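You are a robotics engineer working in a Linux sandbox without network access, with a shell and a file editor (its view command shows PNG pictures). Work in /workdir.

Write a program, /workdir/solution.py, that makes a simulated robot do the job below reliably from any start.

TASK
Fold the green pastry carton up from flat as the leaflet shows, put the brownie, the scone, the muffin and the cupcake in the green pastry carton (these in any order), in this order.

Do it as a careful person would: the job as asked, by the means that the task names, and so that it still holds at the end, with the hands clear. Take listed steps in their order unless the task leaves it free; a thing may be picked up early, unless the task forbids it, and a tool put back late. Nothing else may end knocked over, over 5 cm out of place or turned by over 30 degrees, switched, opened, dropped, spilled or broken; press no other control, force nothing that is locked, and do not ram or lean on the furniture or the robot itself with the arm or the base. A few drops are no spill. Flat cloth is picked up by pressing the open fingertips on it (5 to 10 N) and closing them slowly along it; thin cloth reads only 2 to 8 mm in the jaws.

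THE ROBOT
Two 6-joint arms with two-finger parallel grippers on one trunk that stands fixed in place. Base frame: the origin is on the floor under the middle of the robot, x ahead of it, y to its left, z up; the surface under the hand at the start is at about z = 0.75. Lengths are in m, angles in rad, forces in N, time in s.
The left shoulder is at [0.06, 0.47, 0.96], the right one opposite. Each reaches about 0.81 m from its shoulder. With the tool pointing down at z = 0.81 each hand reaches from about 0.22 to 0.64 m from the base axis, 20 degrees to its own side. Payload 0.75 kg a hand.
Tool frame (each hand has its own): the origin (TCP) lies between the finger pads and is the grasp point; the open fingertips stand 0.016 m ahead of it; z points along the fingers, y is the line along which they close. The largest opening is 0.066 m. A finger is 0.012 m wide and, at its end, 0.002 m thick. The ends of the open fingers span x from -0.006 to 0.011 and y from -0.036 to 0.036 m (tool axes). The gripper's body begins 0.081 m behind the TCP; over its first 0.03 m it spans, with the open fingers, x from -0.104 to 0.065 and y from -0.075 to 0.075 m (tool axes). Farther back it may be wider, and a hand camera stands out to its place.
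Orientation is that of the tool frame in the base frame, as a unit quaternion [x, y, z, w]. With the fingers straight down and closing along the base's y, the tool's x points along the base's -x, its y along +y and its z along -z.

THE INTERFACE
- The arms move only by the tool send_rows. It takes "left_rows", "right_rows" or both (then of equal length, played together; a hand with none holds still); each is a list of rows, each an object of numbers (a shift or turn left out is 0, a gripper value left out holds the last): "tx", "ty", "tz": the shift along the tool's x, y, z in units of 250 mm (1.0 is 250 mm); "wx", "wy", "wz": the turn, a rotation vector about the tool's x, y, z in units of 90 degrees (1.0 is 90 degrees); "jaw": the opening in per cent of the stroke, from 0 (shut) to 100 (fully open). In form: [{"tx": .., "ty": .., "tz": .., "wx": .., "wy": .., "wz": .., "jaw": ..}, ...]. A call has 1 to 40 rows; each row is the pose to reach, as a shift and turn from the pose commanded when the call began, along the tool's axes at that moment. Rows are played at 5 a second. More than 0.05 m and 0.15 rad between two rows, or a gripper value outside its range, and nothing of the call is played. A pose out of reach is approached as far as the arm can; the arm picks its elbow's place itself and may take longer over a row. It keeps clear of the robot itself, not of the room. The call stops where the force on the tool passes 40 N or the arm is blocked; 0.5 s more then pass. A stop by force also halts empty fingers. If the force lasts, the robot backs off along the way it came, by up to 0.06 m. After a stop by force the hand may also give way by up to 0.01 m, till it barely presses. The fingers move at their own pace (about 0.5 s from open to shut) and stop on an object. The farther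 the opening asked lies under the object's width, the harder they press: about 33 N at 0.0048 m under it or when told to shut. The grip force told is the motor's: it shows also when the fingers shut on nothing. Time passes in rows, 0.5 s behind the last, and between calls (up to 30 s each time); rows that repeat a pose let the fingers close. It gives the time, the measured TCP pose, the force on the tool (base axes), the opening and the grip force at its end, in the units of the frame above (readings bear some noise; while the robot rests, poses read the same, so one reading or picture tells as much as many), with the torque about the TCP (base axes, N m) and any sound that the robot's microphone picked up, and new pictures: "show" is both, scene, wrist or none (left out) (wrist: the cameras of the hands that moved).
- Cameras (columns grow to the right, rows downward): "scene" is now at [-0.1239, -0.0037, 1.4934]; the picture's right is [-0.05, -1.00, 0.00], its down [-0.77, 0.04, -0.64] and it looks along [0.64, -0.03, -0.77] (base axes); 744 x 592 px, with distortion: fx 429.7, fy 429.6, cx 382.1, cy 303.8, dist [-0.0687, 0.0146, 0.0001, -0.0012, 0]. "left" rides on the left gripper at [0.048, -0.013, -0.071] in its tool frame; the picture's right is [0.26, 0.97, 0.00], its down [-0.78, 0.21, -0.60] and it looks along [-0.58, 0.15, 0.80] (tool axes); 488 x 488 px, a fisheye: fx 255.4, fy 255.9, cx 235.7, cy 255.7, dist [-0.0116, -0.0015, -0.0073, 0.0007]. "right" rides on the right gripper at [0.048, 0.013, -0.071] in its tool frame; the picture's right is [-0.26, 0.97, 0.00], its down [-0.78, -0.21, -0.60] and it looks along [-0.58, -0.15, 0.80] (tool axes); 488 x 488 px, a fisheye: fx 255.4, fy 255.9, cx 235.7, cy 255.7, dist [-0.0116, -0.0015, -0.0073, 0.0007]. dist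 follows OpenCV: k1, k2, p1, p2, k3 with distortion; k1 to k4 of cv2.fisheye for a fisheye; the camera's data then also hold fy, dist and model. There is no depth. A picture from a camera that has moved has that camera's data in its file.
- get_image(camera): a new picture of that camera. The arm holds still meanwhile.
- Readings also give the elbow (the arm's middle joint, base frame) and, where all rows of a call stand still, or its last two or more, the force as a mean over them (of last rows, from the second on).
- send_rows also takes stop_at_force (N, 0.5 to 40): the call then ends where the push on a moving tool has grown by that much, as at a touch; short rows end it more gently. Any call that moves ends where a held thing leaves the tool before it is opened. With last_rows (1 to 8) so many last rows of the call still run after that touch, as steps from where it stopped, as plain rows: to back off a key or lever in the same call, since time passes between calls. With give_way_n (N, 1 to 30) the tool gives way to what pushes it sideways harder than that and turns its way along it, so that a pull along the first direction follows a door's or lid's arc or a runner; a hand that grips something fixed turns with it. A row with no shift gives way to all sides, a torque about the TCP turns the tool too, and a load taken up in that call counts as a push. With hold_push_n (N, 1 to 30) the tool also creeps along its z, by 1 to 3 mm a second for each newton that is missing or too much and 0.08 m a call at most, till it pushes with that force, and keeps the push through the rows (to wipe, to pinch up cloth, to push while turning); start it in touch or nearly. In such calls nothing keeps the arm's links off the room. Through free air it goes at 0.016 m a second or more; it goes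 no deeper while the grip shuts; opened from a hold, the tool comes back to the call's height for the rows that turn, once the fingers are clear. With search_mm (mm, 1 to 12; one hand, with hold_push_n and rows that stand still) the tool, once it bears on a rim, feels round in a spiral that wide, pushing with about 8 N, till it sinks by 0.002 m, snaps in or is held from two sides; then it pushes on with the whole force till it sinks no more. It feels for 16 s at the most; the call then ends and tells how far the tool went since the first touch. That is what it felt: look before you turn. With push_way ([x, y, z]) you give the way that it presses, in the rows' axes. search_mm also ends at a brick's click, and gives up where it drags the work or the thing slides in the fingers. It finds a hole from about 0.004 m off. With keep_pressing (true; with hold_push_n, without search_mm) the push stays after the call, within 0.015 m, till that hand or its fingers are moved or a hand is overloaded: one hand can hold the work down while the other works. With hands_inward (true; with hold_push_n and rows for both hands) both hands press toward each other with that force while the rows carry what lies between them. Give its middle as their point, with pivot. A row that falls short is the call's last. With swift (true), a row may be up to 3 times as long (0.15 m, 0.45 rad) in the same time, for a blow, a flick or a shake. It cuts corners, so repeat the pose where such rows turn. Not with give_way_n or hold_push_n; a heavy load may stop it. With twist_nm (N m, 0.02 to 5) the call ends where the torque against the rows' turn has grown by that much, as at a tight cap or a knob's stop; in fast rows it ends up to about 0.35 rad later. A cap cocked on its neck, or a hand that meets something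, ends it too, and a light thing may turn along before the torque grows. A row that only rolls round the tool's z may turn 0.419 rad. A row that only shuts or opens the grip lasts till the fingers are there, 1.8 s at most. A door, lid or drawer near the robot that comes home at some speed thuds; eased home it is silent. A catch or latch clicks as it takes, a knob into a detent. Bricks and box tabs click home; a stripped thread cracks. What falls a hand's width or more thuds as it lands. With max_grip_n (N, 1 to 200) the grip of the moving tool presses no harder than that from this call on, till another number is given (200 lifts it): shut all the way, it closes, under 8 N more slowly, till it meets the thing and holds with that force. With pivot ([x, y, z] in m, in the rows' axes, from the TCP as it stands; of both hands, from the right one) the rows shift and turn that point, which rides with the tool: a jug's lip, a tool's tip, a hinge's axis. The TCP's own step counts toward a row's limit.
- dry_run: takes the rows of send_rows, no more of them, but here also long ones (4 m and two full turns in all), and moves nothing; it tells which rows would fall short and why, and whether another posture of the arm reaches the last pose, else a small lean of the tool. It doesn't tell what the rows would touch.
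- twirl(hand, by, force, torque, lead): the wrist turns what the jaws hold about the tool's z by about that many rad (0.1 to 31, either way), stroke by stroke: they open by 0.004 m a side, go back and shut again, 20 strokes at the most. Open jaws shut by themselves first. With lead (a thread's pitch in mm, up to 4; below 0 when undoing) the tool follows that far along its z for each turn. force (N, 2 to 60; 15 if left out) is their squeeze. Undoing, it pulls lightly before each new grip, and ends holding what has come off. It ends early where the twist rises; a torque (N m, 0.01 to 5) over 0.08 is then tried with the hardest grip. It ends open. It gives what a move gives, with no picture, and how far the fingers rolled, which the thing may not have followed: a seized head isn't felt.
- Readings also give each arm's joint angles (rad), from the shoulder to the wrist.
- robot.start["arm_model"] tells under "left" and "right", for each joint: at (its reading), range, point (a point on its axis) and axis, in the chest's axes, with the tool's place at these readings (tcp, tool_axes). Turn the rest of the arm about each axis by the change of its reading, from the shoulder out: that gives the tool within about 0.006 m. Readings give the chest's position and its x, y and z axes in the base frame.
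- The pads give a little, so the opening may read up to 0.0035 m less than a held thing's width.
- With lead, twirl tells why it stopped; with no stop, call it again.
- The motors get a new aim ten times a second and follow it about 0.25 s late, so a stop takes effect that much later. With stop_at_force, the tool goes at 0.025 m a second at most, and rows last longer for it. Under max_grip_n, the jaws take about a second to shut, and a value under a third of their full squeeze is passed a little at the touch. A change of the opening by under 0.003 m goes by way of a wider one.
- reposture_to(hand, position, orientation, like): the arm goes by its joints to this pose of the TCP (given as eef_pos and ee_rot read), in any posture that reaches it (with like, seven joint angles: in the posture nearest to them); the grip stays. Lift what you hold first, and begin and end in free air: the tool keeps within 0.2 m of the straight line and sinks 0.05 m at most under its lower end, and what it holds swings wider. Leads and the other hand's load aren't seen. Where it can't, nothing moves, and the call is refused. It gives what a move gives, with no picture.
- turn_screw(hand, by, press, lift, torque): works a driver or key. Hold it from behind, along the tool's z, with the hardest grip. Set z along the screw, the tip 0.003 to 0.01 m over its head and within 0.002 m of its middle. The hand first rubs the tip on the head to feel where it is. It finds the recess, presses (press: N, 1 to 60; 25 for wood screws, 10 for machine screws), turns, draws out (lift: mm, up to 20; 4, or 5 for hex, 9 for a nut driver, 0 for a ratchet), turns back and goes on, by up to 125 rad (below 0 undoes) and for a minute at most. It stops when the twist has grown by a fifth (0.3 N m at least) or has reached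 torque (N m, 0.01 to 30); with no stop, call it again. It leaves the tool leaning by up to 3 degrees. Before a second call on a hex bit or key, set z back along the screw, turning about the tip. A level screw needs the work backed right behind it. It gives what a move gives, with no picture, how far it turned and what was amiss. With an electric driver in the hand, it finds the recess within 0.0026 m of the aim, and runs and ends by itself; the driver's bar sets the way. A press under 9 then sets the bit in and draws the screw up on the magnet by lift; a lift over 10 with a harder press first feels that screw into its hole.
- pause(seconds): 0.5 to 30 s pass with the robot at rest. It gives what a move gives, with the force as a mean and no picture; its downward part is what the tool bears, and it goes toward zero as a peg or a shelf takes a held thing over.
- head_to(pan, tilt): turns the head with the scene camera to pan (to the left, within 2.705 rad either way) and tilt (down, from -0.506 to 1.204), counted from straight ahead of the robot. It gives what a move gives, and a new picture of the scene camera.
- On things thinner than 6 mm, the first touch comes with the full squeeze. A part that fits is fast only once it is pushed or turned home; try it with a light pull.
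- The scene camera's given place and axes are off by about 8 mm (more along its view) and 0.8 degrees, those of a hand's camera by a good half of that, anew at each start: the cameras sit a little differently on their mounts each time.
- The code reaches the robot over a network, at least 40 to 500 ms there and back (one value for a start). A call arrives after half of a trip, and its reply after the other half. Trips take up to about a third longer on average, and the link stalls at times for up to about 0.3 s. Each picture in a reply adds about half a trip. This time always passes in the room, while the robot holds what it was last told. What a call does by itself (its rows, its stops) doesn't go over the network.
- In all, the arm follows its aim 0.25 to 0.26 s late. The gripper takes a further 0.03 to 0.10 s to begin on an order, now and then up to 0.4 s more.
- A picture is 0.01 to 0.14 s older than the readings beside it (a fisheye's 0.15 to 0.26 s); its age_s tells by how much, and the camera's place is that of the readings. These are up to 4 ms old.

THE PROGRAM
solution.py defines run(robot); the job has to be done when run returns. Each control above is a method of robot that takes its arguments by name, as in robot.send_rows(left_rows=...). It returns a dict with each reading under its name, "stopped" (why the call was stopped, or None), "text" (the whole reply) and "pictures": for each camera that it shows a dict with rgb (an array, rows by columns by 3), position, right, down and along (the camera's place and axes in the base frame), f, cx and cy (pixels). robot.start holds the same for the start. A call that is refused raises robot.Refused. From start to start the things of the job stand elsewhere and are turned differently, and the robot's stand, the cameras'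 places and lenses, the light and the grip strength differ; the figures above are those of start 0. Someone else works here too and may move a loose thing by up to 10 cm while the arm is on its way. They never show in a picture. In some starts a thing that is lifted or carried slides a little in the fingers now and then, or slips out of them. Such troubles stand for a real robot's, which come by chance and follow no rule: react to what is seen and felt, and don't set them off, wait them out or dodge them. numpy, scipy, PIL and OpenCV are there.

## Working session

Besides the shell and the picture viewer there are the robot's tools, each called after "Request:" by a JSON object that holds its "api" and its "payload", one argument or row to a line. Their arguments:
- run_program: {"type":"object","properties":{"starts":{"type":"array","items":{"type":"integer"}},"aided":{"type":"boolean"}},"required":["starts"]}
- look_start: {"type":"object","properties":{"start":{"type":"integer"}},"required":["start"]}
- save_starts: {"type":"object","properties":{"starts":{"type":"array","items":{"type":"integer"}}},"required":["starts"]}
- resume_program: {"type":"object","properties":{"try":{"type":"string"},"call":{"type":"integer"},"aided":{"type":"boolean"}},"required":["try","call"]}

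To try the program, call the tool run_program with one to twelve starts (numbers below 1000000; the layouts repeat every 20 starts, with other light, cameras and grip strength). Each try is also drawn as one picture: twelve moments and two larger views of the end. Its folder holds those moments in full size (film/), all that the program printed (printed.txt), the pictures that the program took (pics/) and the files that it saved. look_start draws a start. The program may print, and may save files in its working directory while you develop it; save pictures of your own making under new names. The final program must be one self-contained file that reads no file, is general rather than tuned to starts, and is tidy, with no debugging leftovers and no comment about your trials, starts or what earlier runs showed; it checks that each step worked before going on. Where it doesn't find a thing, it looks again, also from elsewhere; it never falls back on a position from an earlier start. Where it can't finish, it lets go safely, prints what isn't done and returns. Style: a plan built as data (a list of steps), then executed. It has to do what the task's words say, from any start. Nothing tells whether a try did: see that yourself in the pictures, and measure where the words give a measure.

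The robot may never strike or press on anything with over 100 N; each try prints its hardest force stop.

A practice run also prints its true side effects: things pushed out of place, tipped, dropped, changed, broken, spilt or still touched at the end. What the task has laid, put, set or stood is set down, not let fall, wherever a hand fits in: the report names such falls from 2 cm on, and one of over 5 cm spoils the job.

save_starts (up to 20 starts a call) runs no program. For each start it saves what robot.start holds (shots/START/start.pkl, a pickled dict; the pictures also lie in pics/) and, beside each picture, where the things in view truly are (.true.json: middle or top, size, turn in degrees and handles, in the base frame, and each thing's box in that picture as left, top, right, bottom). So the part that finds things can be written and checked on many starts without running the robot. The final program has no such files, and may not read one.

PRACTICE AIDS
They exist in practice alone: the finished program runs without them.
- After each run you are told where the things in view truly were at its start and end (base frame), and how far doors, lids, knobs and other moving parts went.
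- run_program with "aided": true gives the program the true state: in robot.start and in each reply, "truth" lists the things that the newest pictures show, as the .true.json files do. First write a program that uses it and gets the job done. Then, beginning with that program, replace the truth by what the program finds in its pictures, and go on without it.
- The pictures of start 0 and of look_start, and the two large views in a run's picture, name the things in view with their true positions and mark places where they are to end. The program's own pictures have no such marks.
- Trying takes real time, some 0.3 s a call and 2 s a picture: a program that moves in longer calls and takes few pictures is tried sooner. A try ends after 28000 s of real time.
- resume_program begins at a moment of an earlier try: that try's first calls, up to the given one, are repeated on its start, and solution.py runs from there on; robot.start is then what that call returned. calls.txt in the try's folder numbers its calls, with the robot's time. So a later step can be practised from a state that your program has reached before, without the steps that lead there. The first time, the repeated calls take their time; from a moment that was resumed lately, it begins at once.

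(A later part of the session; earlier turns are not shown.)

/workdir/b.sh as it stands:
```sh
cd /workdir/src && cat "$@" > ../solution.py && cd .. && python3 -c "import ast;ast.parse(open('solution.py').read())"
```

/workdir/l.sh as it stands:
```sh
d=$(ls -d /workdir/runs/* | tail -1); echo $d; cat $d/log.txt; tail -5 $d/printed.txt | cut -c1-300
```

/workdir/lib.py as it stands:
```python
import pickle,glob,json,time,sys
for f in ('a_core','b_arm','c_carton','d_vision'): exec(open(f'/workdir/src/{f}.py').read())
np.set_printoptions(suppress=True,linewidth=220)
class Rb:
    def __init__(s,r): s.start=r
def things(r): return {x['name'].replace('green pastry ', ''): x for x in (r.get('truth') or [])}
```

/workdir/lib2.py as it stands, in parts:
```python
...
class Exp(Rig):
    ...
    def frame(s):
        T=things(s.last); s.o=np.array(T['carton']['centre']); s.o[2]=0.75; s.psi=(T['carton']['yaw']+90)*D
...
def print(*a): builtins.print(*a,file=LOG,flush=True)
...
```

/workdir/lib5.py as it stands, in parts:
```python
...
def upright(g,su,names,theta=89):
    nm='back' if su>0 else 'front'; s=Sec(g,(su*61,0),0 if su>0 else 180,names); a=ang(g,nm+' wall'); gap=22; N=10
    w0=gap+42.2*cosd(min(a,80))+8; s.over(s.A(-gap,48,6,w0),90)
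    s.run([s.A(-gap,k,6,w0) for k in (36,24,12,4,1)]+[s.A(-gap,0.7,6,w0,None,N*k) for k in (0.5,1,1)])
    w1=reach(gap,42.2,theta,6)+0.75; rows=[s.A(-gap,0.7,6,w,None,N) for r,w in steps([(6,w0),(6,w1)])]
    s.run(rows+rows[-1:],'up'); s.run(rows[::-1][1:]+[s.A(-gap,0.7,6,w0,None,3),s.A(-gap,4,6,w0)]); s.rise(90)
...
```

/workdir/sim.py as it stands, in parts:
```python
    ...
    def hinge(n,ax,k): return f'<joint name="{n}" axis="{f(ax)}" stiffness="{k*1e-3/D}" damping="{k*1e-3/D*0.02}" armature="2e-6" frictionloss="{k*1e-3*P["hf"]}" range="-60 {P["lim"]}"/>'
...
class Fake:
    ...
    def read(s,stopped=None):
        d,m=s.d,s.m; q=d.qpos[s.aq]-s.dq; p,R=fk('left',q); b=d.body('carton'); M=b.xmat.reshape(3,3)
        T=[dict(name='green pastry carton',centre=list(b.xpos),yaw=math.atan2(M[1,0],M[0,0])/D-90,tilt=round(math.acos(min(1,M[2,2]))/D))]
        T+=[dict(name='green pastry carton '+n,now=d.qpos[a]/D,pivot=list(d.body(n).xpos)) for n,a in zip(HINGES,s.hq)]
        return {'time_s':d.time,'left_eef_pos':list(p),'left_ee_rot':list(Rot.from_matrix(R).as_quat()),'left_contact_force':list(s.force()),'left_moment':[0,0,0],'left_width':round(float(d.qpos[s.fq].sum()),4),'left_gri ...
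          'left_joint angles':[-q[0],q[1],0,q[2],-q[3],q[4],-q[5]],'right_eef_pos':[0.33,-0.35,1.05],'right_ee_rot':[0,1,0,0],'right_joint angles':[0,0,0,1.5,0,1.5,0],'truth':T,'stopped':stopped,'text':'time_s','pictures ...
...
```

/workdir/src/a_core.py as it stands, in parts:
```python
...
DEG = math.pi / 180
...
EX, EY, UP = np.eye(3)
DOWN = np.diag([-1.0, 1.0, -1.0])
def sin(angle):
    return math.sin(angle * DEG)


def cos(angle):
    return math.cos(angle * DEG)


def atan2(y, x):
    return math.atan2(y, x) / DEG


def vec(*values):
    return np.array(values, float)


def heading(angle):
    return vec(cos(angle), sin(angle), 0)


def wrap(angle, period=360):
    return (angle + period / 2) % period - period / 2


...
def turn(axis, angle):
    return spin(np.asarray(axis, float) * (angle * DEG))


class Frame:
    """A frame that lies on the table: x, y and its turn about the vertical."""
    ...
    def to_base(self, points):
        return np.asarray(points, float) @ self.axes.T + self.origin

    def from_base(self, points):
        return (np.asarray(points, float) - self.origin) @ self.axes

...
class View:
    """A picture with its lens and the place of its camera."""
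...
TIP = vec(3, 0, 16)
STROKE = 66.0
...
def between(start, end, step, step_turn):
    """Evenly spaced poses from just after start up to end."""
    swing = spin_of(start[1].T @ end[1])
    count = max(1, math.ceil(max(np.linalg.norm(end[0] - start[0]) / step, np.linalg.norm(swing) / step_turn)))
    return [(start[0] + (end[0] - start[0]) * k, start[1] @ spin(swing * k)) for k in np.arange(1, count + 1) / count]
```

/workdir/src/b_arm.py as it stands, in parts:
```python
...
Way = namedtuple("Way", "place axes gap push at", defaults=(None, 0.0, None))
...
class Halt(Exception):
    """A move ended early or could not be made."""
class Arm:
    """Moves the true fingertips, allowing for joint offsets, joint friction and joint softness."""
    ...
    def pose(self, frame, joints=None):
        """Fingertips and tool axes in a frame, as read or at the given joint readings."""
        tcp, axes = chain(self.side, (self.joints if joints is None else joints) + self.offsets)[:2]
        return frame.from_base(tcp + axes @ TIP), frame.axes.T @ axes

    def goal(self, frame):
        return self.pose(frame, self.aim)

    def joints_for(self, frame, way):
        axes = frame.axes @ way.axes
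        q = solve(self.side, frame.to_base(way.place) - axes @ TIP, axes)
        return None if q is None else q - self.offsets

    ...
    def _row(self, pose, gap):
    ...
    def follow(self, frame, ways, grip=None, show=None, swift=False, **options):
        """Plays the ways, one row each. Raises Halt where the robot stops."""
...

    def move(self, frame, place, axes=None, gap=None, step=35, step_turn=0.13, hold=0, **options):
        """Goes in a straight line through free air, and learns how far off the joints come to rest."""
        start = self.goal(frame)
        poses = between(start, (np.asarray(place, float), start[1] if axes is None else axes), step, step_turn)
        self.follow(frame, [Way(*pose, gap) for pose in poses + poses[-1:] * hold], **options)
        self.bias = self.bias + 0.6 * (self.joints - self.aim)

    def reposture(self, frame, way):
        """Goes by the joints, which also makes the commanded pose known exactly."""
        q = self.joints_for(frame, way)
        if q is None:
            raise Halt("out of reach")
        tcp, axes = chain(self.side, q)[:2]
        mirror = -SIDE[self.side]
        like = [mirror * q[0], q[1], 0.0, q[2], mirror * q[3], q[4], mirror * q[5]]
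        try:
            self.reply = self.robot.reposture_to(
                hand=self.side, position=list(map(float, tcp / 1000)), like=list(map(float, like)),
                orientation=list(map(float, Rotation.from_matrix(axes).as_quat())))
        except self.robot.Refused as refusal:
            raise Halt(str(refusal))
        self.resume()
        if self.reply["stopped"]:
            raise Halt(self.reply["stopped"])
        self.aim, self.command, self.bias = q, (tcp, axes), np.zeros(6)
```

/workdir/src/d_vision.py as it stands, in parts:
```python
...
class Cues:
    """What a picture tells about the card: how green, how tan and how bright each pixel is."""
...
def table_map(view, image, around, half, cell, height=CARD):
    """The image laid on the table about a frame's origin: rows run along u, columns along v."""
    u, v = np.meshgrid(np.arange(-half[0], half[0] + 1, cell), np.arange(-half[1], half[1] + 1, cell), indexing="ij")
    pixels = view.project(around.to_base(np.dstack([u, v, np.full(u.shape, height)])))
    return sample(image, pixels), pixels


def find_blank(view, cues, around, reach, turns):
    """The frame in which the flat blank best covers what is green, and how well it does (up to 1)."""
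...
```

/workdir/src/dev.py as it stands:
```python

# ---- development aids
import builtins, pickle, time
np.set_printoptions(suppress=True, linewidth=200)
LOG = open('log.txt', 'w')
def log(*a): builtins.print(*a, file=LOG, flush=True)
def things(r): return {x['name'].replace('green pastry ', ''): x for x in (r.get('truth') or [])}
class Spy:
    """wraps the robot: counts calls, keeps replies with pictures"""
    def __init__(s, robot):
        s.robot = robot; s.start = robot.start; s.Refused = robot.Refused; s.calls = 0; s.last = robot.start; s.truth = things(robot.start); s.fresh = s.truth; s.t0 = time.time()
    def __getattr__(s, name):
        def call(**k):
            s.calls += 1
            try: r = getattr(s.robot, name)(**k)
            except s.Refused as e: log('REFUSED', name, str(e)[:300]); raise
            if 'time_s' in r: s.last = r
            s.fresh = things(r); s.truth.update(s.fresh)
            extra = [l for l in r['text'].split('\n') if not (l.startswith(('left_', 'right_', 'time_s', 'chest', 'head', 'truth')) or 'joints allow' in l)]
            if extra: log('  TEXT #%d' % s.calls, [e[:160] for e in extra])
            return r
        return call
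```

View /workdir/v/a.png

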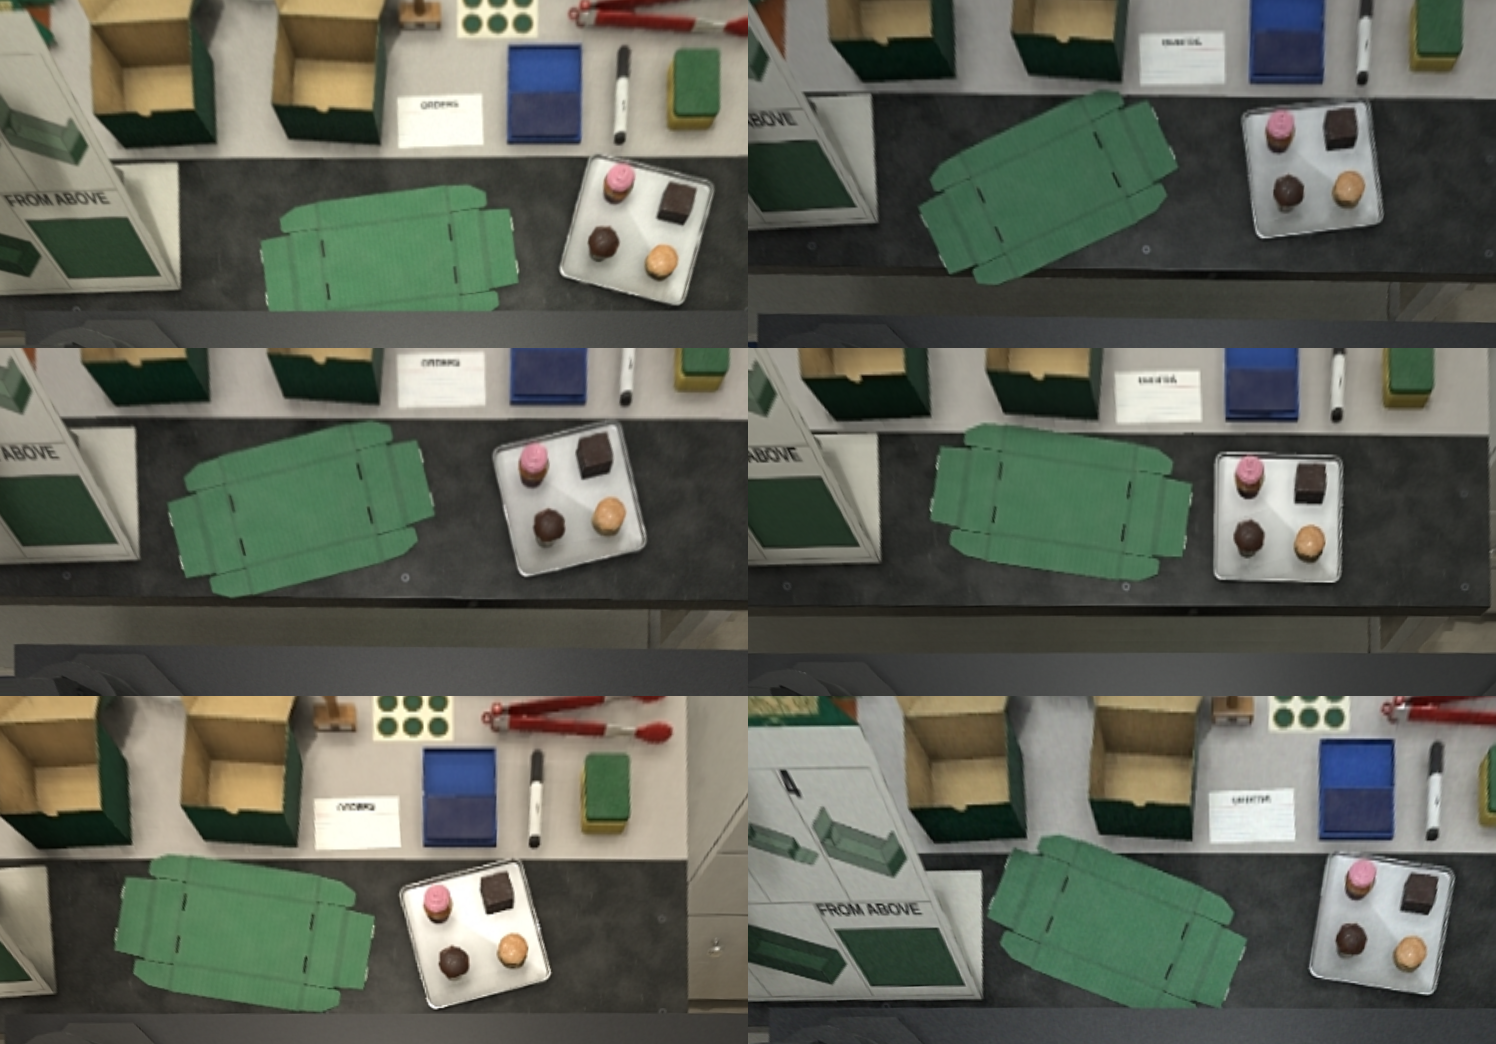

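```bash
cd /workdir; cat > src/f_strokes.py <<'EOF'

# ---------------------------------------------------------- folding strokes
# One finger (A) stands on the card and holds it down while the other (B) moves the flap.

FULL_GRIP = 200


def tool_yaw(azimuth):
    """Turn of the tool, out of the two that close along an azimuth, that suits the left wrist."""
    return wrap(azimuth - 90 + 50, 180) - 50


def straddle(anchor, azimuth, yaw, width, roll, gap=None, push=0.0, share=0.0):
    """Finger A at the anchor, B a width away along the azimuth and raised by the roll.

    The push bears on A, or by share on a point toward B."""
    tilt = turn(np.cross(heading(azimuth), UP), roll)
    span = tilt @ heading(azimuth) * width
    return Way(anchor + span / 2, tilt @ turn(UP, yaw) @ DOWN, width if gap is None else gap, push,
               anchor + span * share)


def small_steps(keys, sizes):
    """Rows along a polyline of keys, none longer than the given sizes in the first columns."""
    keys = np.array(keys, float)
    lengths = (np.abs(np.diff(keys[:, :len(sizes)], axis=0)) / sizes).max(1)
    along = np.concatenate([[0], np.cumsum(np.maximum(lengths, 1e-3))])
    stops = np.linspace(0, along[-1], max(1, int(along[-1])) + 1)[1:]
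    return np.stack([np.interp(stops, along, column) for column in keys.T], 1)


def touch_width(gap, length, angle, roll):
    """Opening at which B touches a flap that stands at an angle, with A a gap behind its hinge."""
    x, z = gap + length * cos(angle), length * sin(angle)
    width = x * cos(roll) + z * sin(roll) - 0.105 * max(z * cos(roll) - x * sin(roll), 0)
    if angle > 84 + roll:
        width = max(width, (gap * sin(angle) + CARD / 2) / sin(angle - roll))
    return width


class Stroke:
    """A run of moves of one hand in the carton's frame."""

    def __init__(self, arm, carton):
        self.arm, self.carton = arm, carton

    def play(self, ways, **options):
        self.arm.follow(self.carton, ways, **options)

    def approach(self, way, safe):
        """Comes down to a way from above."""
        high = way.place + UP * max(8, safe - way.place[2])
        self.arm.hurry(self.carton, way._replace(place=high), grip=FULL_GRIP)
        self.arm.move(self.carton, way.place, step=15)

    def leave(self, ways, safe, **options):
        """Plays the last ways and then rises straight up."""
        last = ways[-1]
        heights = np.linspace(last.place[2], safe, 2 + int(max(0, safe - last.place[2]) / 18))[1:]
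        rise = [Way(vec(*last.place[:2], z), last.axes, last.gap) for z in heights if z > last.place[2]]
        self.play(ways + rise, grip=FULL_GRIP, **options)

    def let_go(self):
        """After a stop: eases off, opens and rises."""
        for lift, gap in ((4, None), (7, self.arm.width + 12), (14, STROKE), (60, STROKE)):
            place, axes = self.arm.goal(self.carton)
            try:
                self.arm.move(self.carton, place + UP * lift, axes, gap, step=12, hold=1, learn=False, grip=FULL_GRIP)
            except Halt:
                continue


class Lever(Stroke):
    """Raises a flap: pinches its edge against the anchor, rolls the hand, then closes to overfold it."""

    def __init__(self, arm, carton, hinge, azimuth, gap, length, push):
        super().__init__(arm, carton)
        self.azimuth, self.gap, self.length, self.push = azimuth, gap, length, push
        self.anchor = vec(*hinge, 0) - heading(azimuth) * gap

    def way(self, roll, width, gap=None, push=0.0, share=0.0, lift=0.0):
        anchor = self.anchor + UP * (0.5 + 2 * sin(max(roll, 0)) + lift)
        return straddle(anchor, self.azimuth, tool_yaw(self.azimuth), width, roll, gap, push, share)

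    def width_at(self, angle, roll):
        return touch_width(self.gap, self.length, angle, roll)

    def ease(self):
        self.push = max(11, self.push - 0.7 * max(0, np.linalg.norm(self.arm.force) - 26))

    def run(self, angle, roll_to, fold_to=None, grip=6, spare=4, hover=48, safe=60, chunk=14, end_roll=None):
        flat = angle < 3
        roll, share = (-1.5, 0.5) if flat else (3, 0)
        width = min(STROKE - 0.5, self.gap + max(0, self.length * cos(angle)) + spare + 5 * (angle > 80))
        self.approach(self.way(roll, width, lift=hover), safe)
        landing = [self.way(roll, width, lift=z) for z in np.linspace(hover, 0.5, 2 + int(hover / 9))[1:]]
        landing += [self.way(roll, width, None, self.push * k, share) for k in (0.3, 0.7, 1, 1)]
        held, jaw = False, width
        if angle < 40:
            roll, angle, jaw, held = self.ratchet(landing, angle, roll, roll_to, grip, chunk, fold_to)
            width = self.arm.width
        else:
            self.play(landing)
        keys = [(roll, width, 0.6 * self.push)]
        if fold_to and angle - roll > (46 if held else 24):
            keys = self.overfold(roll, width, jaw, angle, roll_to, fold_to, end_roll)
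            angle = fold_to
        elif held:
            keys = self.unroll(roll, width, jaw, angle)
        self.release(keys, angle, safe)

    def ratchet(self, landing, angle, roll, roll_to, grip, chunk, fold_to):
        """Pinches the flap's edge and rolls. Returns roll, flap angle, opening asked, and whether B still holds."""
        flat = angle < 3
        depth = 1 if flat else self.length * sin(angle - roll) - self.gap * sin(roll)

        def angle_at(r):
            return r + math.asin(np.clip((depth + self.gap * sin(r)) / self.length, -1, 1)) / DEG

        width = self.width_at(angle, roll) - 1.5
        jaw = width - 5.5
        ways = [self.way(roll, width + 2, jaw, self.push, 0.5 * flat)] * 4
        if flat:
            ways += [self.way(roll, width + 1, jaw, self.push, share) for share in (0.33, 0.17)]
            ways += [self.way(roll + (7 - roll) * (k / 3) ** 1.5, width, jaw, self.push) for k in range(4)]
            roll = 7
        self.play(landing + ways, grip=grip)
        held = not flat or self.arm.width > jaw + 2
        while held and roll < roll_to and not (fold_to and angle_at(roll) - roll > 50):
            self.ease()
            rolls = np.linspace(roll, min(roll_to, roll + chunk), 4)
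            widths = np.array([self.width_at(angle_at(r), r) for r in rolls])
            widths += self.arm.width - widths[0]
            if widths[-1] - 5 < jaw:
                jaw = min(jaw - 3.5, widths[-1] - 6)
            try:
                self.play([self.way(r, w, jaw, self.push) for r, w in zip(rolls[1:], widths[1:])])
            except Halt as halt:
                if "left the tool" not in str(halt):
                    raise
                self.play([self.way(rolls[-1], widths[-1], jaw, self.push)] * 2)
            roll, held = rolls[-1], self.arm.width > self.arm.jaw * STROKE / 100 + 1.5
        angle = angle_at(roll)
        if angle - roll > 24:
            angle = max(angle, min(a for a in range(20, 120) if self.width_at(a, roll) < self.arm.width or a == 119))
        return roll, angle, jaw, held

    def overfold(self, roll, width, jaw, angle, roll_to, fold_to, end_roll):
        """Closes B onto the flap's back. Returns the keys of the way back."""
        keys, first_roll = [(roll, width, 0, 0)], roll
        long_arm = self.gap > self.length
        for a in np.linspace(angle, fold_to, 25)[1:]:
            roll = min(first_roll + (a - angle) * 0.9, roll_to, max(first_roll, a - 42))
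            if end_roll:
                roll = min(roll, np.interp(a, (90, 130), (roll_to, end_roll)))
            if long_arm:
                roll = min(roll, atan2(30 * sin(a) + CARD, self.gap + 30 * cos(a)))
            width = min(width, self.width_at(a, roll))
            keys.append((roll, width, np.interp(a, (145, 160), (0, 5)) * long_arm, 0.6 * max(0, -cos(a))))
        rows = small_steps(keys, (5, 3.4))
        for part in np.array_split(np.concatenate([rows, rows[-1:]]), max(2, len(rows) // 4)):
            self.ease()
            self.play([self.way(r, w, min(jaw, w - 1), self.push - less, share) for r, w, less, share in part],
                      grip=FULL_GRIP)
        width = self.arm.width
        return [(roll, width, 0.6 * self.push)] + [
            (r, w, 10) for r, w, _, _ in keys[::-1] if w > width + 2 and r >= min(roll, 20)]

    def unroll(self, roll, width, jaw, angle):
        """Rolls back a little with the edge still pinched, so that the flap does not flick off."""
        rolls = np.linspace(roll, max(3, roll - 12), 4)
        depth = self.length * sin(angle - roll) - self.gap * sin(roll)
        widths = np.array([self.width_at(r + math.asin(np.clip((depth + self.gap * sin(r)) / self.length, -1, 1)) / DEG, r)
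                           for r in rolls])
        widths += width - widths[0]
        self.play([self.way(r, w, jaw, 0.7 * self.push) for r, w in zip(rolls[1:], widths[1:])])
        return [(rolls[-1], self.arm.width, 10)]

    def release(self, keys, angle, safe):
        need = self.gap + self.length * max(0, cos(0.48 * (angle - 12))) + 5
        roll = max(4, min(keys[-1][0], 15, math.acos(min(1, need / STROKE)) / DEG))
        width = min(STROKE, max(need / cos(roll), keys[-1][1] + 4))
        keys = keys[:1] + [key for key in keys[1:] if key[1] < width - 8] + [(roll, width, 9)]
        ways = [self.way(r, w, None, push) for r, w, push in small_steps(keys, (6, 5))]
        self.leave(ways + [ways[-1], self.way(roll, width, None, 3), self.way(roll, width, lift=3)], safe)


class EarSweep(Stroke):
    """Swings B round the anchor, from outside an ear to well past its folded place."""

    # (inward from the long wall, outward from the ear's hinge)
    ANCHOR = (12, -37)
    PATH = ((-37, 3), (-24, 14), (-11, 21), (2, 22), (14, 18), (22, 8), (25, -4), (22, -14), (18, -20), (15, -23))
    ROLL, PUSH = 10, 16

    def run(self, su, sv):
        anchor, *path = [vec(su * (WALL_HINGE - n), sv * (EAR_HINGE + out), 0.5) for n, out in (self.ANCHOR, *self.PATH)]
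        spans = np.array(path) - anchor
        azimuths = np.unwrap(np.arctan2(spans[:, 1], spans[:, 0])) / DEG
        keys = list(zip(azimuths, np.linalg.norm(spans, axis=1) / cos(self.ROLL)))
        middle = (azimuths[0] + azimuths[-1]) / 2

        def way(azimuth, width, push=0.0, lift=0.0):
            return straddle(anchor + UP * lift, azimuth, tool_yaw(middle) + azimuth - middle, width, self.ROLL, None, push)

        self.approach(way(*keys[0], lift=50), 58)
        sweep = [way(*key, self.PUSH) for key in small_steps(keys, (6, 3.4))]
        self.play([way(*keys[0], lift=z) for z in (39, 27, 15, 5, 0.5)]
                  + [way(*keys[0], self.PUSH * k) for k in (0.5, 1, 1)] + sweep[:len(sweep) // 2])
        self.play(sweep[len(sweep) // 2:] + sweep[-1:], grip=8)
        back = [way(*key, 9) for key in small_steps(keys[:3:-1], (8, 5))]
        self.leave(back + [way(*keys[4], 3), way(*keys[4], lift=2.5)], 58)


class Drag(Stroke):
    """Slides the flat blank with both fingertips pressed on its floor."""

    def run(self, target):
        shift = self.carton.from_base(target.origin) * 1.25

        def way(place, push=0.0):
            return straddle(place - 30 * EY, 90, 0, 60, 0, None, push, 0.5)

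        start = -shift * min(0.5, 25 / (np.linalg.norm(shift) + 1)) + UP
        self.approach(way(start + 8 * UP), 40)
        slide = [way(start + shift * k, 12) for k in np.linspace(0, 1, 2 + int(np.linalg.norm(shift) / 7))]
        end = start + shift
        self.leave([way(start + 3 * UP), way(start, 6)] + slide + [slide[-1], way(end, 6), way(end + 3 * UP)], 50)


class Carry(Stroke):
    """Clamps a long wall, which also stands it upright, and slides the carton to a target frame."""

    def run(self, su, angle, target):
        azimuth, lean = 90 - 90 * su, max(0, WALL * cos(angle))
        axes = turn(UP, tool_yaw(azimuth)) @ DOWN
        wide, clamp = 24 + lean, vec(su * WALL_HINGE, 0, 24)
        aside = clamp + su * EX * lean / 2
        self.approach(Way(aside + 28 * UP, axes, wide), 70)
        ways = [Way(aside + UP * z, axes, wide) for z in (18, 8, 0)]
        ways += [Way(aside + (clamp - aside) * k, axes, wide * (1 - k)) for k in (0.3, 0.6, 1, 1, 1)]
        shift, yaw = self.carton.from_base(target.origin), wrap(target.yaw - self.carton.yaw)
        for k in np.linspace(0, 1, 2 + int(max(np.linalg.norm(shift) / 12, abs(yaw) / 4))):
            ways.append(Way(turn(UP, yaw * k) @ clamp + shift * k + 0.5 * UP, turn(UP, yaw * k) @ axes, 0))
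        self.play(ways + ways[-1:], grip=FULL_GRIP)
        self.leave([ways[-1]._replace(gap=gap) for gap in (12, 26, 26)], 70)


class RollOver(Stroke):
    """Rolls a creased end wall over the ears and pushes its tabs home.

    Points are (along the wall, outward from its hinge, up), and mark the fingertips' outer corners."""

    SPAN, B_ALONG, A_RADIUS, CORNER = 56, -18, 33, 4.75
    KNEE = OUTER + TOP

    def __init__(self, arm, carton, sv):
        super().__init__(arm, carton)
        self.sv = sv

    def way(self, a, b, pitch=0.0, push=0.0, share=1.0, spare=0.0):
        a, b = (vec(p[0], self.sv * (OUTER_HINGE + p[1]), p[2]) for p in (a, b))
        width = np.linalg.norm(b - a)
        level = np.cross(b - a, UP) * self.sv
        level /= np.linalg.norm(level)
        upward = np.cross(level, b - a) * self.sv / width
        edge, back = level * cos(pitch) + upward * sin(pitch), upward * cos(pitch) - level * sin(pitch)
        inset = edge * self.CORNER
        return Way((a + b) / 2 - inset, np.array([-edge, np.cross(back, edge), -back]).T, max(0, width + spare), push,
                   a + (b - a) * share - inset)

    def span(self, out, up):
        """From A to B, where B stands farther out and higher by so much."""
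        return vec(-math.sqrt(max(0, self.SPAN ** 2 - out ** 2 - up ** 2)), out, up)

    def on_inner_wall(self, outer, slope):
        """Where A touches the inner wall, given the outer wall's angle and the inner wall's downward slope."""
        out = self.KNEE * cos(outer + 1) - self.A_RADIUS * cos(slope) - CARD / 2 * sin(slope)
        up = self.KNEE * sin(outer + 1) - self.A_RADIUS * sin(slope) + CARD / 2 * (1 + cos(slope))
        return vec(self.B_ALONG - self.span(35, 14)[0], out, up)

    def run(self, outer, crease):
        """Returns whether the tabs clicked."""
        self.arm.heard = ""
        self.clamp_home(self.swing(self.press_top(self.hook(outer, crease))))
        return "click" in self.arm.heard

    def hook(self, outer, crease):
        """A bears on the inner wall and so levers the outer wall upright. Returns where B then is."""
        slope = outer + crease - 180
        a = self.on_inner_wall(outer, slope) + vec(0, 6, 8)
        self.approach(self.way(a, a + self.span(35, 12)), 95)
        ways = []
        for k in np.linspace(0, 1, 7):
            a = self.on_inner_wall(outer + 2 * k, slope * (1 - k) - 4 * k) + EY * 4 * (1 - k)
            ways.append(self.way(a, a + self.span(35, 12 + 2 * k), 0, k, 0))
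        ways += ways[-1:] * 2
        for angle, slope in ((65, 2), (72, 9), (78, 16), (83, 24)):
            a = self.on_inner_wall(max(angle, outer), slope) - EY * 8 * min(1, (angle - 58) / 22)
            ways += [self.way(a, a + self.span(35, 14), 3, 3, 0)] * 3
        self.play(ways + ways[-1:])
        return a + self.span(35, 14)

    def press_top(self, b):
        """B presses on the knee until the narrow top folds. Returns where A then is."""
        ways = [self.way(b - UP - self.span(35, 14), b - UP, 3, push) for push in (5, 8, 8, 8)]
        for out, up, pitch, push, inward, down in ((32, 18, 5, 13, 0, 1), (29, 21, 9, 15, 1, 2),
                                                   (27, 21, 14, 15, 2, 3.5), (27, 21, 19, 15, 3, 4.5)):
            tip = b - vec(0, inward, down)
            ways += [self.way(tip - self.span(out, up), tip, pitch, push)] * 3
        self.play(ways + ways[-1:])
        return tip - self.span(out, up)

    def swing(self, a):
        """While A keeps the inner wall down, B lifts off and swings round behind the outer wall."""
        ways = [self.way(a, a + self.span(out, up), pitch, push) for out, up, pitch, push in (
            (27, 23, 16, 8), (27, 26, 12, 3), (28, 29, 8, 0), (28, 29, 8, 0), (34, 29, 5, 0), (40, 28, 2, 0),
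            (46, 24, 0, 0), (50, 18, 0, 0), (53, 12, 0, 0), (55.3, 6, 0, 0), (56, 0, 0, 0), (56, 0, 0, 0))]
        self.play(ways + [self.way(a, a + EY * width, 0, 1, 0.3) for width in (50, 44, 38, 38)])
        return a[0]

    def clamp_home(self, along):
        """Squeezes both walls together, strokes the inner one down and lets go."""
        def clamp(out, up, b_out=CARD / 2, push=0.0, spare=0.0):
            return self.way((along, out, up), (along, b_out, up), 0, push, 0.3, spare)

        shut = -TOP - CARD / 2
        self.play([clamp(shut - 30 * cos(slope), 45 - 30 * sin(slope), b_out, 2)
                   for slope, b_out in ((48, 3), (57, 1.5), (64, 1), (70, 0.75), (70, 0.75))])
        self.play([clamp(shut - 29 * cos(slope), 45 - 29 * sin(slope), push=2, spare=-12)
                   for slope in (76, 82, 88, 90, 90, 90, 90, 90)]
                  + [clamp(shut, up, push=push, spare=-6) for up, push in ((15, 4), (14, 6), (13, 8), (13, 8))], grip=3)
        for grip, keys in ((9, [(13, 8)] * 4 + [(12, 14)] * 3 + [(11, 18)] * 3 + [(9, 20)] * 3), (FULL_GRIP, [(10, 12)] * 4)):
            if "click" not in self.arm.heard:
                self.play([clamp(shut, up, push=push, spare=-6) for up, push in keys], grip=grip)
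        for roll in (3, 6, 9):
            if "click" not in self.arm.heard:
                self.play([self.way((along, shut, 10 - roll * 0.105), (along, CARD / 2, 10), 0, 15, 0, -9)] * 2)
        self.leave([clamp(shut, 11, spare=-6)] + [clamp(shut - 0.7 * k, 11 + 0.3 * k, CARD / 2 + 0.3 * k)
                                                  for k in (4, 12, 24, 36, 50, 50)], 85)

EOF
python3 - <<'EOF'
import re
s=open('/workdir/src/b_arm.py').read()
old=s[s.index('    def move(self'):s.index('    def reposture')]
new='''    def move(self, frame, place, axes=None, gap=None, step=35, hold=0, learn=True, **options):
        """Goes in a straight line, and learns how far off the joints come to rest."""
        start = self.goal(frame)
        poses = between(start, (np.asarray(place, float), start[1] if axes is None else axes), step, 0.13)
        self.follow(frame, [Way(*pose, gap) for pose in poses + poses[-1:] * hold], **options)
        if learn:
            self.learn()

    def hurry(self, frame, way, hold=0, **options):
        """Goes swiftly through free air, slowing toward the end, by way of the wrist's own range of turn."""
        start, end = self.aim, self.joints_for(frame, way)
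        if end is None:
            raise Halt("out of reach")
        first = self.goal(frame)[0]
        count = 2 + math.ceil(max(np.linalg.norm(way.place - first) / 70, np.abs(end - start).max() / 0.36))
        ways = []
        for k in np.sin(np.arange(1, count + 1) / count * math.pi / 2):
            axes = self.pose(frame, start + (end - start) * k)[1]
            ways.append(Way(first + (way.place - first) * k, axes, way.gap))
        self.follow(frame, ways + ways[-1:] * hold, swift=True, **options)
        self.learn()

    def learn(self):
        self.bias = self.bias + 0.6 * (self.joints - self.aim)

'''
open('/workdir/src/b_arm.py','w').write(s.replace(old,new))
EOF
cat > src/e_room.py <<'EOF'

# ---------------------------------------------------------------- the table

Room = namedtuple("Room", "back left right")
Room.__doc__ = "The free part of the dark work strip: its back edge (x) and the nearest things on either side (y)."


def find_room(view, cues, blank):
    """Measures the free part of the strip about the blank, in a picture of the scene camera."""
    cell, half = 4, (280, 520)
    values, _ = table_map(view, cues.all, Frame(blank.x, blank.y), half, cell, 0)
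    plain, light = np.abs(values[..., 0]) < 0.14, values[..., 2]
    row, column = half[0] // cell, half[1] // cell
    level = np.median(light[row - 10:row + 10, column - 20:column + 20])
    dark = (plain & (light < level - 0.15))[:, column - 110:column + 60].mean(1)
    drop = [dark[k - 3:k].mean() - dark[k:k + 3].mean() for k in range(row + 12, len(dark) - 3)]
    edge = row + 12 + int(np.argmax(drop))
    band = slice(max(0, edge - 48), edge - 3)
    strip = np.percentile(light[band][plain[band]], 25)
    things = cv2.morphologyEx((plain & (light > (strip + level) / 2 + 0.2))[band].astype(np.uint8), cv2.MORPH_OPEN,
                              np.ones((3, 3), np.uint8)).any(0)
    things[[0, -1]] = True
    left = column + int(np.argmax(things[column:]))
    right = column - int(np.argmax(things[column::-1]))
    return Room(blank.x + (edge - 0.5 - row) * cell, blank.y + (left - 0.5 - column) * cell,
                blank.y + (right + 0.5 - column) * cell)

EOF
sed -i "s/('a_core','b_arm','c_carton','d_vision')/('a_core','b_arm','c_carton','d_vision','e_room','f_strokes')/" lib.py
cat > t5.py <<'EOF'
exec(open('lib.py').read())
def one(tag,pic,T):
    v,cu=View(pic),Cues(pic); blank,score=find_blank(v,cu,Frame(380,200,0),(160,200),range(-45,46,3)); r=find_room(v,cu,blank); c=np.array(T['carton']['centre'])*1e3; p=T['steel platter']
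    a=p['yaw']; pe=p['centre'][1]*1e3+95*(abs(cos(a))+abs(sin(a)))
    print(tag,'score %.2f'%score,'back %.0f left %.0f right %.0f (true %.0f) gap %.0f'%(r.back+c[0]-blank.x,r.left+c[1]-blank.y,r.right+c[1]-blank.y,pe,r.left-r.right),'carton',c[:2],T['carton']['yaw']+90)
for d in sorted(glob.glob('runs/044*')):
    r=pickle.load(open(d+'/cal.pkl','rb'))[0][1]; one(d,r['pictures']['scene'],things(r))
for i in range(20):
    r=pickle.load(open(f'shots/{i}/start.pkl','rb')); T=things({'truth':json.load(open(f'shots/{i}/pics/000_scene.true.json'))['things']}); one(i,r['pictures']['scene'],T)
EOF
python3 t5.py
```

```text
runs/044_start0 score 0.80 back 441 left 439 right -133 (true -126) gap 572 carton [287. 125.] 7.0Traceback (most recent call last):
  File "/workdir/t5.py", line 7, in <module>
    r=pickle.load(open(d+'/cal.pkl','rb'))[0][1]; one(d,r['pictures']['scene'],things(r))
                                                  ~~~^^^^^^^^^^^^^^^^^^^^^^^^^^^^^^^^^^^^
  File "/workdir/t5.py", line 3, in one
    v,cu=View(pic),Cues(pic); blank,score=find_blank(v,cu,Frame(380,200,0),(160,200),range(-45,46,3)); r=find_room(v,cu,blank); c=np.array(T['carton']['centre'])*1e3; p=T['steel platter']
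                                                                                                                                                                         ~^^^^^^^^^^^^^^^^^
KeyError: 'steel platter'
```

```bash
cd /workdir; python3 - <<'EOF'
s=open('t5.py').read()
s=s.replace("one(d,r['pictures']['scene'],things(r))","one(d,r['pictures']['scene'],things({'truth':json.load(open('shots/%s/pics/000_scene.true.json'%d.split('start')[1]))['things']}))")
open('t5.py','w').write(s)
EOF
python3 t5.py
```

```text
runs/044_start0 score 0.80 back 441 left 439 right -133 (true -126) gap 572 carton [287. 125.] 7.0
runs/044_start1 score 0.94 back 543 left 505 right -43 (true -38) gap 548 carton [405. 247.] 26.0
runs/044_start15 score 0.91 back 550 left 496 right -36 (true -22) gap 532 carton [412. 254.] 14.0
runs/044_start18 score 0.94 back 546 left 468 right -32 (true -30) gap 500 carton [440. 194.] -8.0
runs/044_start3 score 0.95 back 447 left 608 right 88 (true 88) gap 520 carton [333. 318.] -9.0
runs/044_start9 score 0.92 back 446 left 354 right -134 (true -133) gap 488 carton [332. 152.] -21.0
0 score 0.78 back 437 left 439 right -129 (true -126) gap 568 carton [287. 125.] 7.0
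1 score 0.93 back 547 left 501 right -47 (true -38) gap 548 carton [405. 247.] 26.0
2 score 0.72 back 439 left 369 right -39 (true -40) gap 408 carton [285. 171.] 4.0
3 score 0.95 back 443 left 600 right 84 (true 88) gap 516 carton [333. 318.] -9.0
4 score 0.92 back 441 left 471 right -21 (true -18) gap 492 carton [315. 169.] 2.0
5 score 0.94 back 498 left 405 right -95 (true -91) gap 500 carton [336. 135.] 2.0
6 score 0.90 back 443 left 432 right -16 (true -12) gap 448 carton [317. 182.] -13.0
7 score 0.95 back 495 left 519 right -1 (true 2) gap 520 carton [377. 257.] 14.0
8 score 0.94 back 546 left 427 right -13 (true -11) gap 440 carton [440. 225.] 5.0
9 score 0.91 back 446 left 354 right -134 (true -133) gap 488 carton [332. 152.] -21.0
10 score 0.94 back 547 left 443 right -73 (true -70) gap 516 carton [421. 205.] -23.0
11 score 0.86 back 444 left 527 right 35 (true 38) gap 492 carton [314. 277.] -23.0
12 score 0.93 back 494 left 427 right -85 (true -78) gap 512 carton [384. 145.] 5.0
13 score 0.83 back 440 left 560 right -36 (true -34) gap 596 carton [306. 214.] 16.0
14 score 0.93 back 544 left 343 right -101 (true -92) gap 444 carton [410. 129.] 21.0
15 score 0.90 back 550 left 496 right -36 (true -22) gap 532 carton [412. 254.] 14.0Traceback (most recent call last):
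  File "/workdir/t5.py", line 9, in <module>
    r=pickle.load(open(f'shots/{i}/start.pkl','rb')); T=things({'truth':json.load(open(f'shots/{i}/pics/000_scene.true.json'))['things']}); one(i,r['pictures']['scene'],T)
                                                                                                                                            ~~~^^^^^^^^^^^^^^^^^^^^^^^^^^^^
  File "/workdir/t5.py", line 3, in one
    v,cu=View(pic),Cues(pic); blank,score=find_blank(v,cu,Frame(380,200,0),(160,200),range(-45,46,3)); r=find_room(v,cu,blank); c=np.array(T['carton']['centre'])*1e3; p=T['steel platter']
                                                                                                                                                                         ~^^^^^^^^^^^^^^^^^
KeyError: 'steel platter'
```

```bash
cd /workdir; cat > src/x2.py <<'EOF'
def run(robot):
    spy = Spy(robot); L = Arm(spy, 'left'); B = Frame()
    L.reposture(B, Way(vec(330, 200, 200), DOWN))
    for y in (120, 230):
      for yaw, lean, z in ((0, 0, 0), (-45, 0, 0), (-90, 0, 0), (-135, 0, 0), (45, 0, 0), (-90, 0, 24), (-90, 0, 50), (-90, 34, 15), (-90, -15, 0), (0, 0, 30), (-180, 0, 0), (-90, 0, 100), (0, 0, 100), (0, 20, 100)):
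        axes = turn(EY, -lean) @ turn(UP, yaw) @ DOWN; xs = np.arange(330, 130, -5)
        rows = [L._row((B.to_base(vec(x, y, z)) - axes @ TIP, axes), None) for x in xs]
        t = robot.dry_run(left_rows=rows)['text']; m = re.search(r'row (\d+)', t)
        log(y, yaw, lean, z, 'first short at x', xs[int(m.group(1)) - 1] if m else None, t[:110].replace('\n', ' '))
EOF
sh b.sh a_core.py b_arm.py dev.py x2.py
```

```text
(no output)
```

Request:
{"api": "run_program", "payload": {
  "starts": [2],
  "aided": true
}}

```text
start 2: the program ran to its end; ended at 5 s after 29 calls; force stops 0; side effects: none; picture: runs/045_start2/film.png
truly, at the start (base frame, m): green pastry carton middle [0.285, 0.171, 0.751], turned -86.0 degrees; brownie middle [0.352, -0.206, 0.767], turned -102.0 degrees; green pastry carton inside top [0.289, 0.171, 0.752], turned -86.0 degrees; scone middle [0.264, -0.187, 0.77], turned -92.0 degrees; muffin middle [0.284, -0.099, 0.776], turned -87.0 degrees; cupcake middle [0.372, -0.118, 0.78], turned -97.0 degrees; green pastry carton right back ear middle [0.374, 0.052, 0.751], turned to 0.0 degrees (shut 90.0, open 0.0); green pastry carton right outer wall middle [0.294, 0.049, 0.751], turned to 0.0 degrees (shut 90.0, open 0.0); green pastry carton back wall middle [0.367, 0.177, 0.751], turned to 0.0 degrees (shut 90.0, open 0.0); green pastry carton right wall top middle [0.296, 0.026, 0.751], turned to 0.0 degrees (shut 90.0, open 0.0); green pastry carton right inner wall middle [0.297, 0.003, 0.751], turned to 0.0 degrees (shut 90.0, open 0.0); steel platter middle [0.318, -0.153, 0.755], turned -102.0 degrees; green pastry carton right front ear middle [0.214, 0.04, 0.751], turned to 0.0 degrees (shut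 90.0, open 0.0); green pastry carton front wall middle [0.203, 0.164, 0.751], turned to 0.0 degrees (shut 90.0, open 0.0); open cake box middle [0.528, 0.155, 0.784], turned -94.0 degrees; order card middle [0.5, 0.0, 0.75], turned -88.0 degrees
truly, at the end (base frame, m): green pastry carton middle [0.285, 0.171, 0.751], turned -86.0 degrees; brownie middle [0.352, -0.206, 0.767], turned -102.0 degrees; green pastry carton inside top [0.289, 0.171, 0.752], turned -86.0 degrees; scone middle [0.264, -0.187, 0.77], turned -92.0 degrees; muffin middle [0.284, -0.099, 0.776], turned -87.0 degrees; cupcake middle [0.372, -0.118, 0.78], turned -97.0 degrees; green pastry carton back wall middle [0.367, 0.177, 0.751], turned to 0.0 degrees (shut 90.0, open 0.0); green pastry carton left back ear middle [0.356, 0.301, 0.751], turned to 0.0 degrees (shut 90.0, open 0.0); green pastry carton left outer wall middle [0.275, 0.292, 0.751], turned to 0.0 degrees (shut 90.0, open 0.0); green pastry carton left wall top middle [0.274, 0.315, 0.751], turned to 0.0 degrees (shut 90.0, open 0.0); green pastry carton front wall middle [0.203, 0.164, 0.751], turned to 0.0 degrees (shut 90.0, open 0.0); green pastry carton left inner wall middle [0.272, 0.338, 0.751], turned to 0.0 degrees (shut 90.0, open 0.0); green pastry carton right back ear middle [0.374, 0.052, 0.751], turned to 0.0 degrees (shut 90.0, open 0.0); green pastry carton right outer wall middle [0.294, 0.049, 0.751], turned to 0.0 degrees (shut 90.0, open 0.0); green pastry carton left front ear middle [0.195, 0.289, 0.751], turned to 0.0 degrees (shut 90.0, open 0.0); green pastry carton right wall top middle [0.296, 0.026, 0.751], turned to 0.0 degrees (shut 90.0, open 0.0)
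truly, parts that move: green pastry carton right back ear turns from 90 (shut) to 0 (open) degrees: 0 at the start, 0 to 0 on the way, 0 at the end; green pastry carton right outer wall turns from 90 (shut) to 0 (open) degrees: 0 at the start, 0 to 0 on the way, 0 at the end; green pastry carton back wall turns from 90 (shut) to 0 (open) degrees: 0 at the start, 0 to 0 on the way, 0 at the end; green pastry carton right wall top turns from 90 (shut) to 0 (open) degrees: 0 at the start, 0 to 0 on the way, 0 at the end; green pastry carton right inner wall turns from 90 (shut) to 0 (open) degrees: 0 at the start, 0 to 0 on the way, 0 at the end; green pastry carton right front ear turns from 90 (shut) to 0 (open) degrees: 0 at the start, 0 to 0 on the way, 0 at the end; green pastry carton front wall turns from 90 (shut) to 0 (open) degrees: 0 at the start, 0 to 0 on the way, 0 at the end; green pastry carton left back ear turns from 90 (shut) to 0 (open) degrees: 0 at the start, 0 to 0 on the way, 0 at the end
```

```bash
cd /workdir; sh l.sh
```

```text
/workdir/runs/045_start2
120 0 0 0 first short at x 215 left hand would fall short: row 24, 25, 28, 29, 30, 31, 32, 33, 34, 35, 36, 37, 38, 39, 40 (row 24: the arm wo
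120 -45 0 0 first short at x 230 left hand would fall short: row 21, 22, 23, 24, 25, 26, 27, 28, 29, 30, 31, 32, 33, 34, 35, 36, 37, 38, 39, 40
120 -90 0 0 first short at x 235 left hand would fall short: row 20, 21, 22, 23, 24, 25, 26, 27, 28, 29, 30, 31, 32, 33, 34, 35, 36, 37, 38, 39
120 -135 0 0 first short at x 235 left hand would fall short: row 20, 21, 22, 23, 24, 25, 26, 27, 28, 29, 30, 31, 32, 33, 34, 35, 36, 37, 38, 39
120 45 0 0 first short at x 230 left hand would fall short: row 21, 22, 23, 24, 25, 26, 27, 28, 29, 30, 31, 32, 33, 34, 35, 36, 37, 38, 39, 40
120 -90 0 24 first short at x 230 left hand would fall short: row 21, 22, 23, 24, 25, 26, 27, 28, 29, 30, 31, 32, 33, 34, 35, 36, 37, 38, 39, 40
120 -90 0 50 first short at x 220 left hand would fall short: row 23, 24, 25, 26, 27, 28, 29, 30, 31, 32, 33, 34, 35, 36, 37, 38, 39, 40 (row 23
120 -90 34 15 first short at x 300 left hand would fall short: row 7, 8, 9, 10, 11, 12, 13, 14, 15, 16, 17, 18, 19, 20, 21, 22, 23, 24, 25, 26, 2
120 -90 -15 0 first short at x 215 left hand would fall short: row 24, 25, 26, 27, 28, 29, 30, 31, 32, 33, 34, 35, 36, 37, 38, 39, 40 (row 24: th
120 0 0 30 first short at x 190 left hand would fall short: row 29, 30, 31, 32, 33, 34, 35, 36, 37, 38, 39, 40 (row 29: the arm would meet the
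120 -180 0 0 first short at x 200 left hand would fall short: row 27, 28, 29, 30, 31, 32, 33, 34, 35, 36, 37, 38, 39, 40 (row 27: the arm would 
120 -90 0 100 first short at x None every row is in reach
120 0 0 100 first short at x None every row is in reach
120 0 20 100 first short at x None every row is in reach
230 0 0 0 first short at x 215 left hand would fall short: row 24, 25, 28, 29, 30, 31, 32, 33, 34, 35, 36, 37, 38, 39, 40 (row 24: the arm wo
230 -45 0 0 first short at x 230 left hand would fall short: row 21, 22, 23, 24, 25, 26, 27, 28, 29, 30, 31, 32, 33, 34, 35, 36, 37, 38, 39, 40
230 -90 0 0 first short at x 235 left hand would fall short: row 20, 21, 22, 23, 24, 25, 26, 27, 28, 29, 30, 31, 32, 33, 34, 35, 36, 37, 38, 39
230 -135 0 0 first short at x 235 left hand would fall short: row 20, 21, 22, 23, 24, 25, 26, 27, 28, 29, 30, 31, 32, 33, 34, 35, 36, 37, 38, 39
230 45 0 0 first short at x 230 left hand would fall short: row 21, 22, 23, 24, 25, 26, 27, 28, 29, 30, 31, 32, 33, 34, 35, 36, 37, 38, 39, 40
230 -90 0 24 first short at x 230 left hand would fall short: row 21, 22, 23, 24, 25, 26, 27, 28, 29, 30, 31, 32, 33, 34, 35, 36, 37, 38, 39, 40
230 -90 0 50 first short at x 220 left hand would fall short: row 23, 24, 25, 26, 27, 28, 29, 30, 31, 32, 33, 34, 35, 36, 37, 38, 39, 40 (row 23
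230 -90 34 15 first short at x 300 left hand would fall short: row 7, 8, 9, 10, 11, 12, 13, 14, 15, 16, 17, 18, 19, 20, 21, 22, 23, 24, 25, 26, 2
230 -90 -15 0 first short at x 215 left hand would fall short: row 24, 25, 26, 27, 28, 29, 30, 31, 32, 33, 34, 35, 36, 37, 38, 39, 40 (row 24: th
230 0 0 30 first short at x 190 left hand would fall short: row 29, 30, 31, 32, 33, 34, 35, 36, 37, 38, 39, 40 (row 29: the arm would meet the
230 -180 0 0 first short at x 200 left hand would fall short: row 27, 28, 29, 30, 31, 32, 33, 34, 35, 36, 37, 38, 39, 40 (row 27: the arm would 
230 -90 0 100 first short at x None every row is in reach
230 0 0 100 first short at x None every row is in reach
230 0 20 100 first short at x None every row is in reach
```

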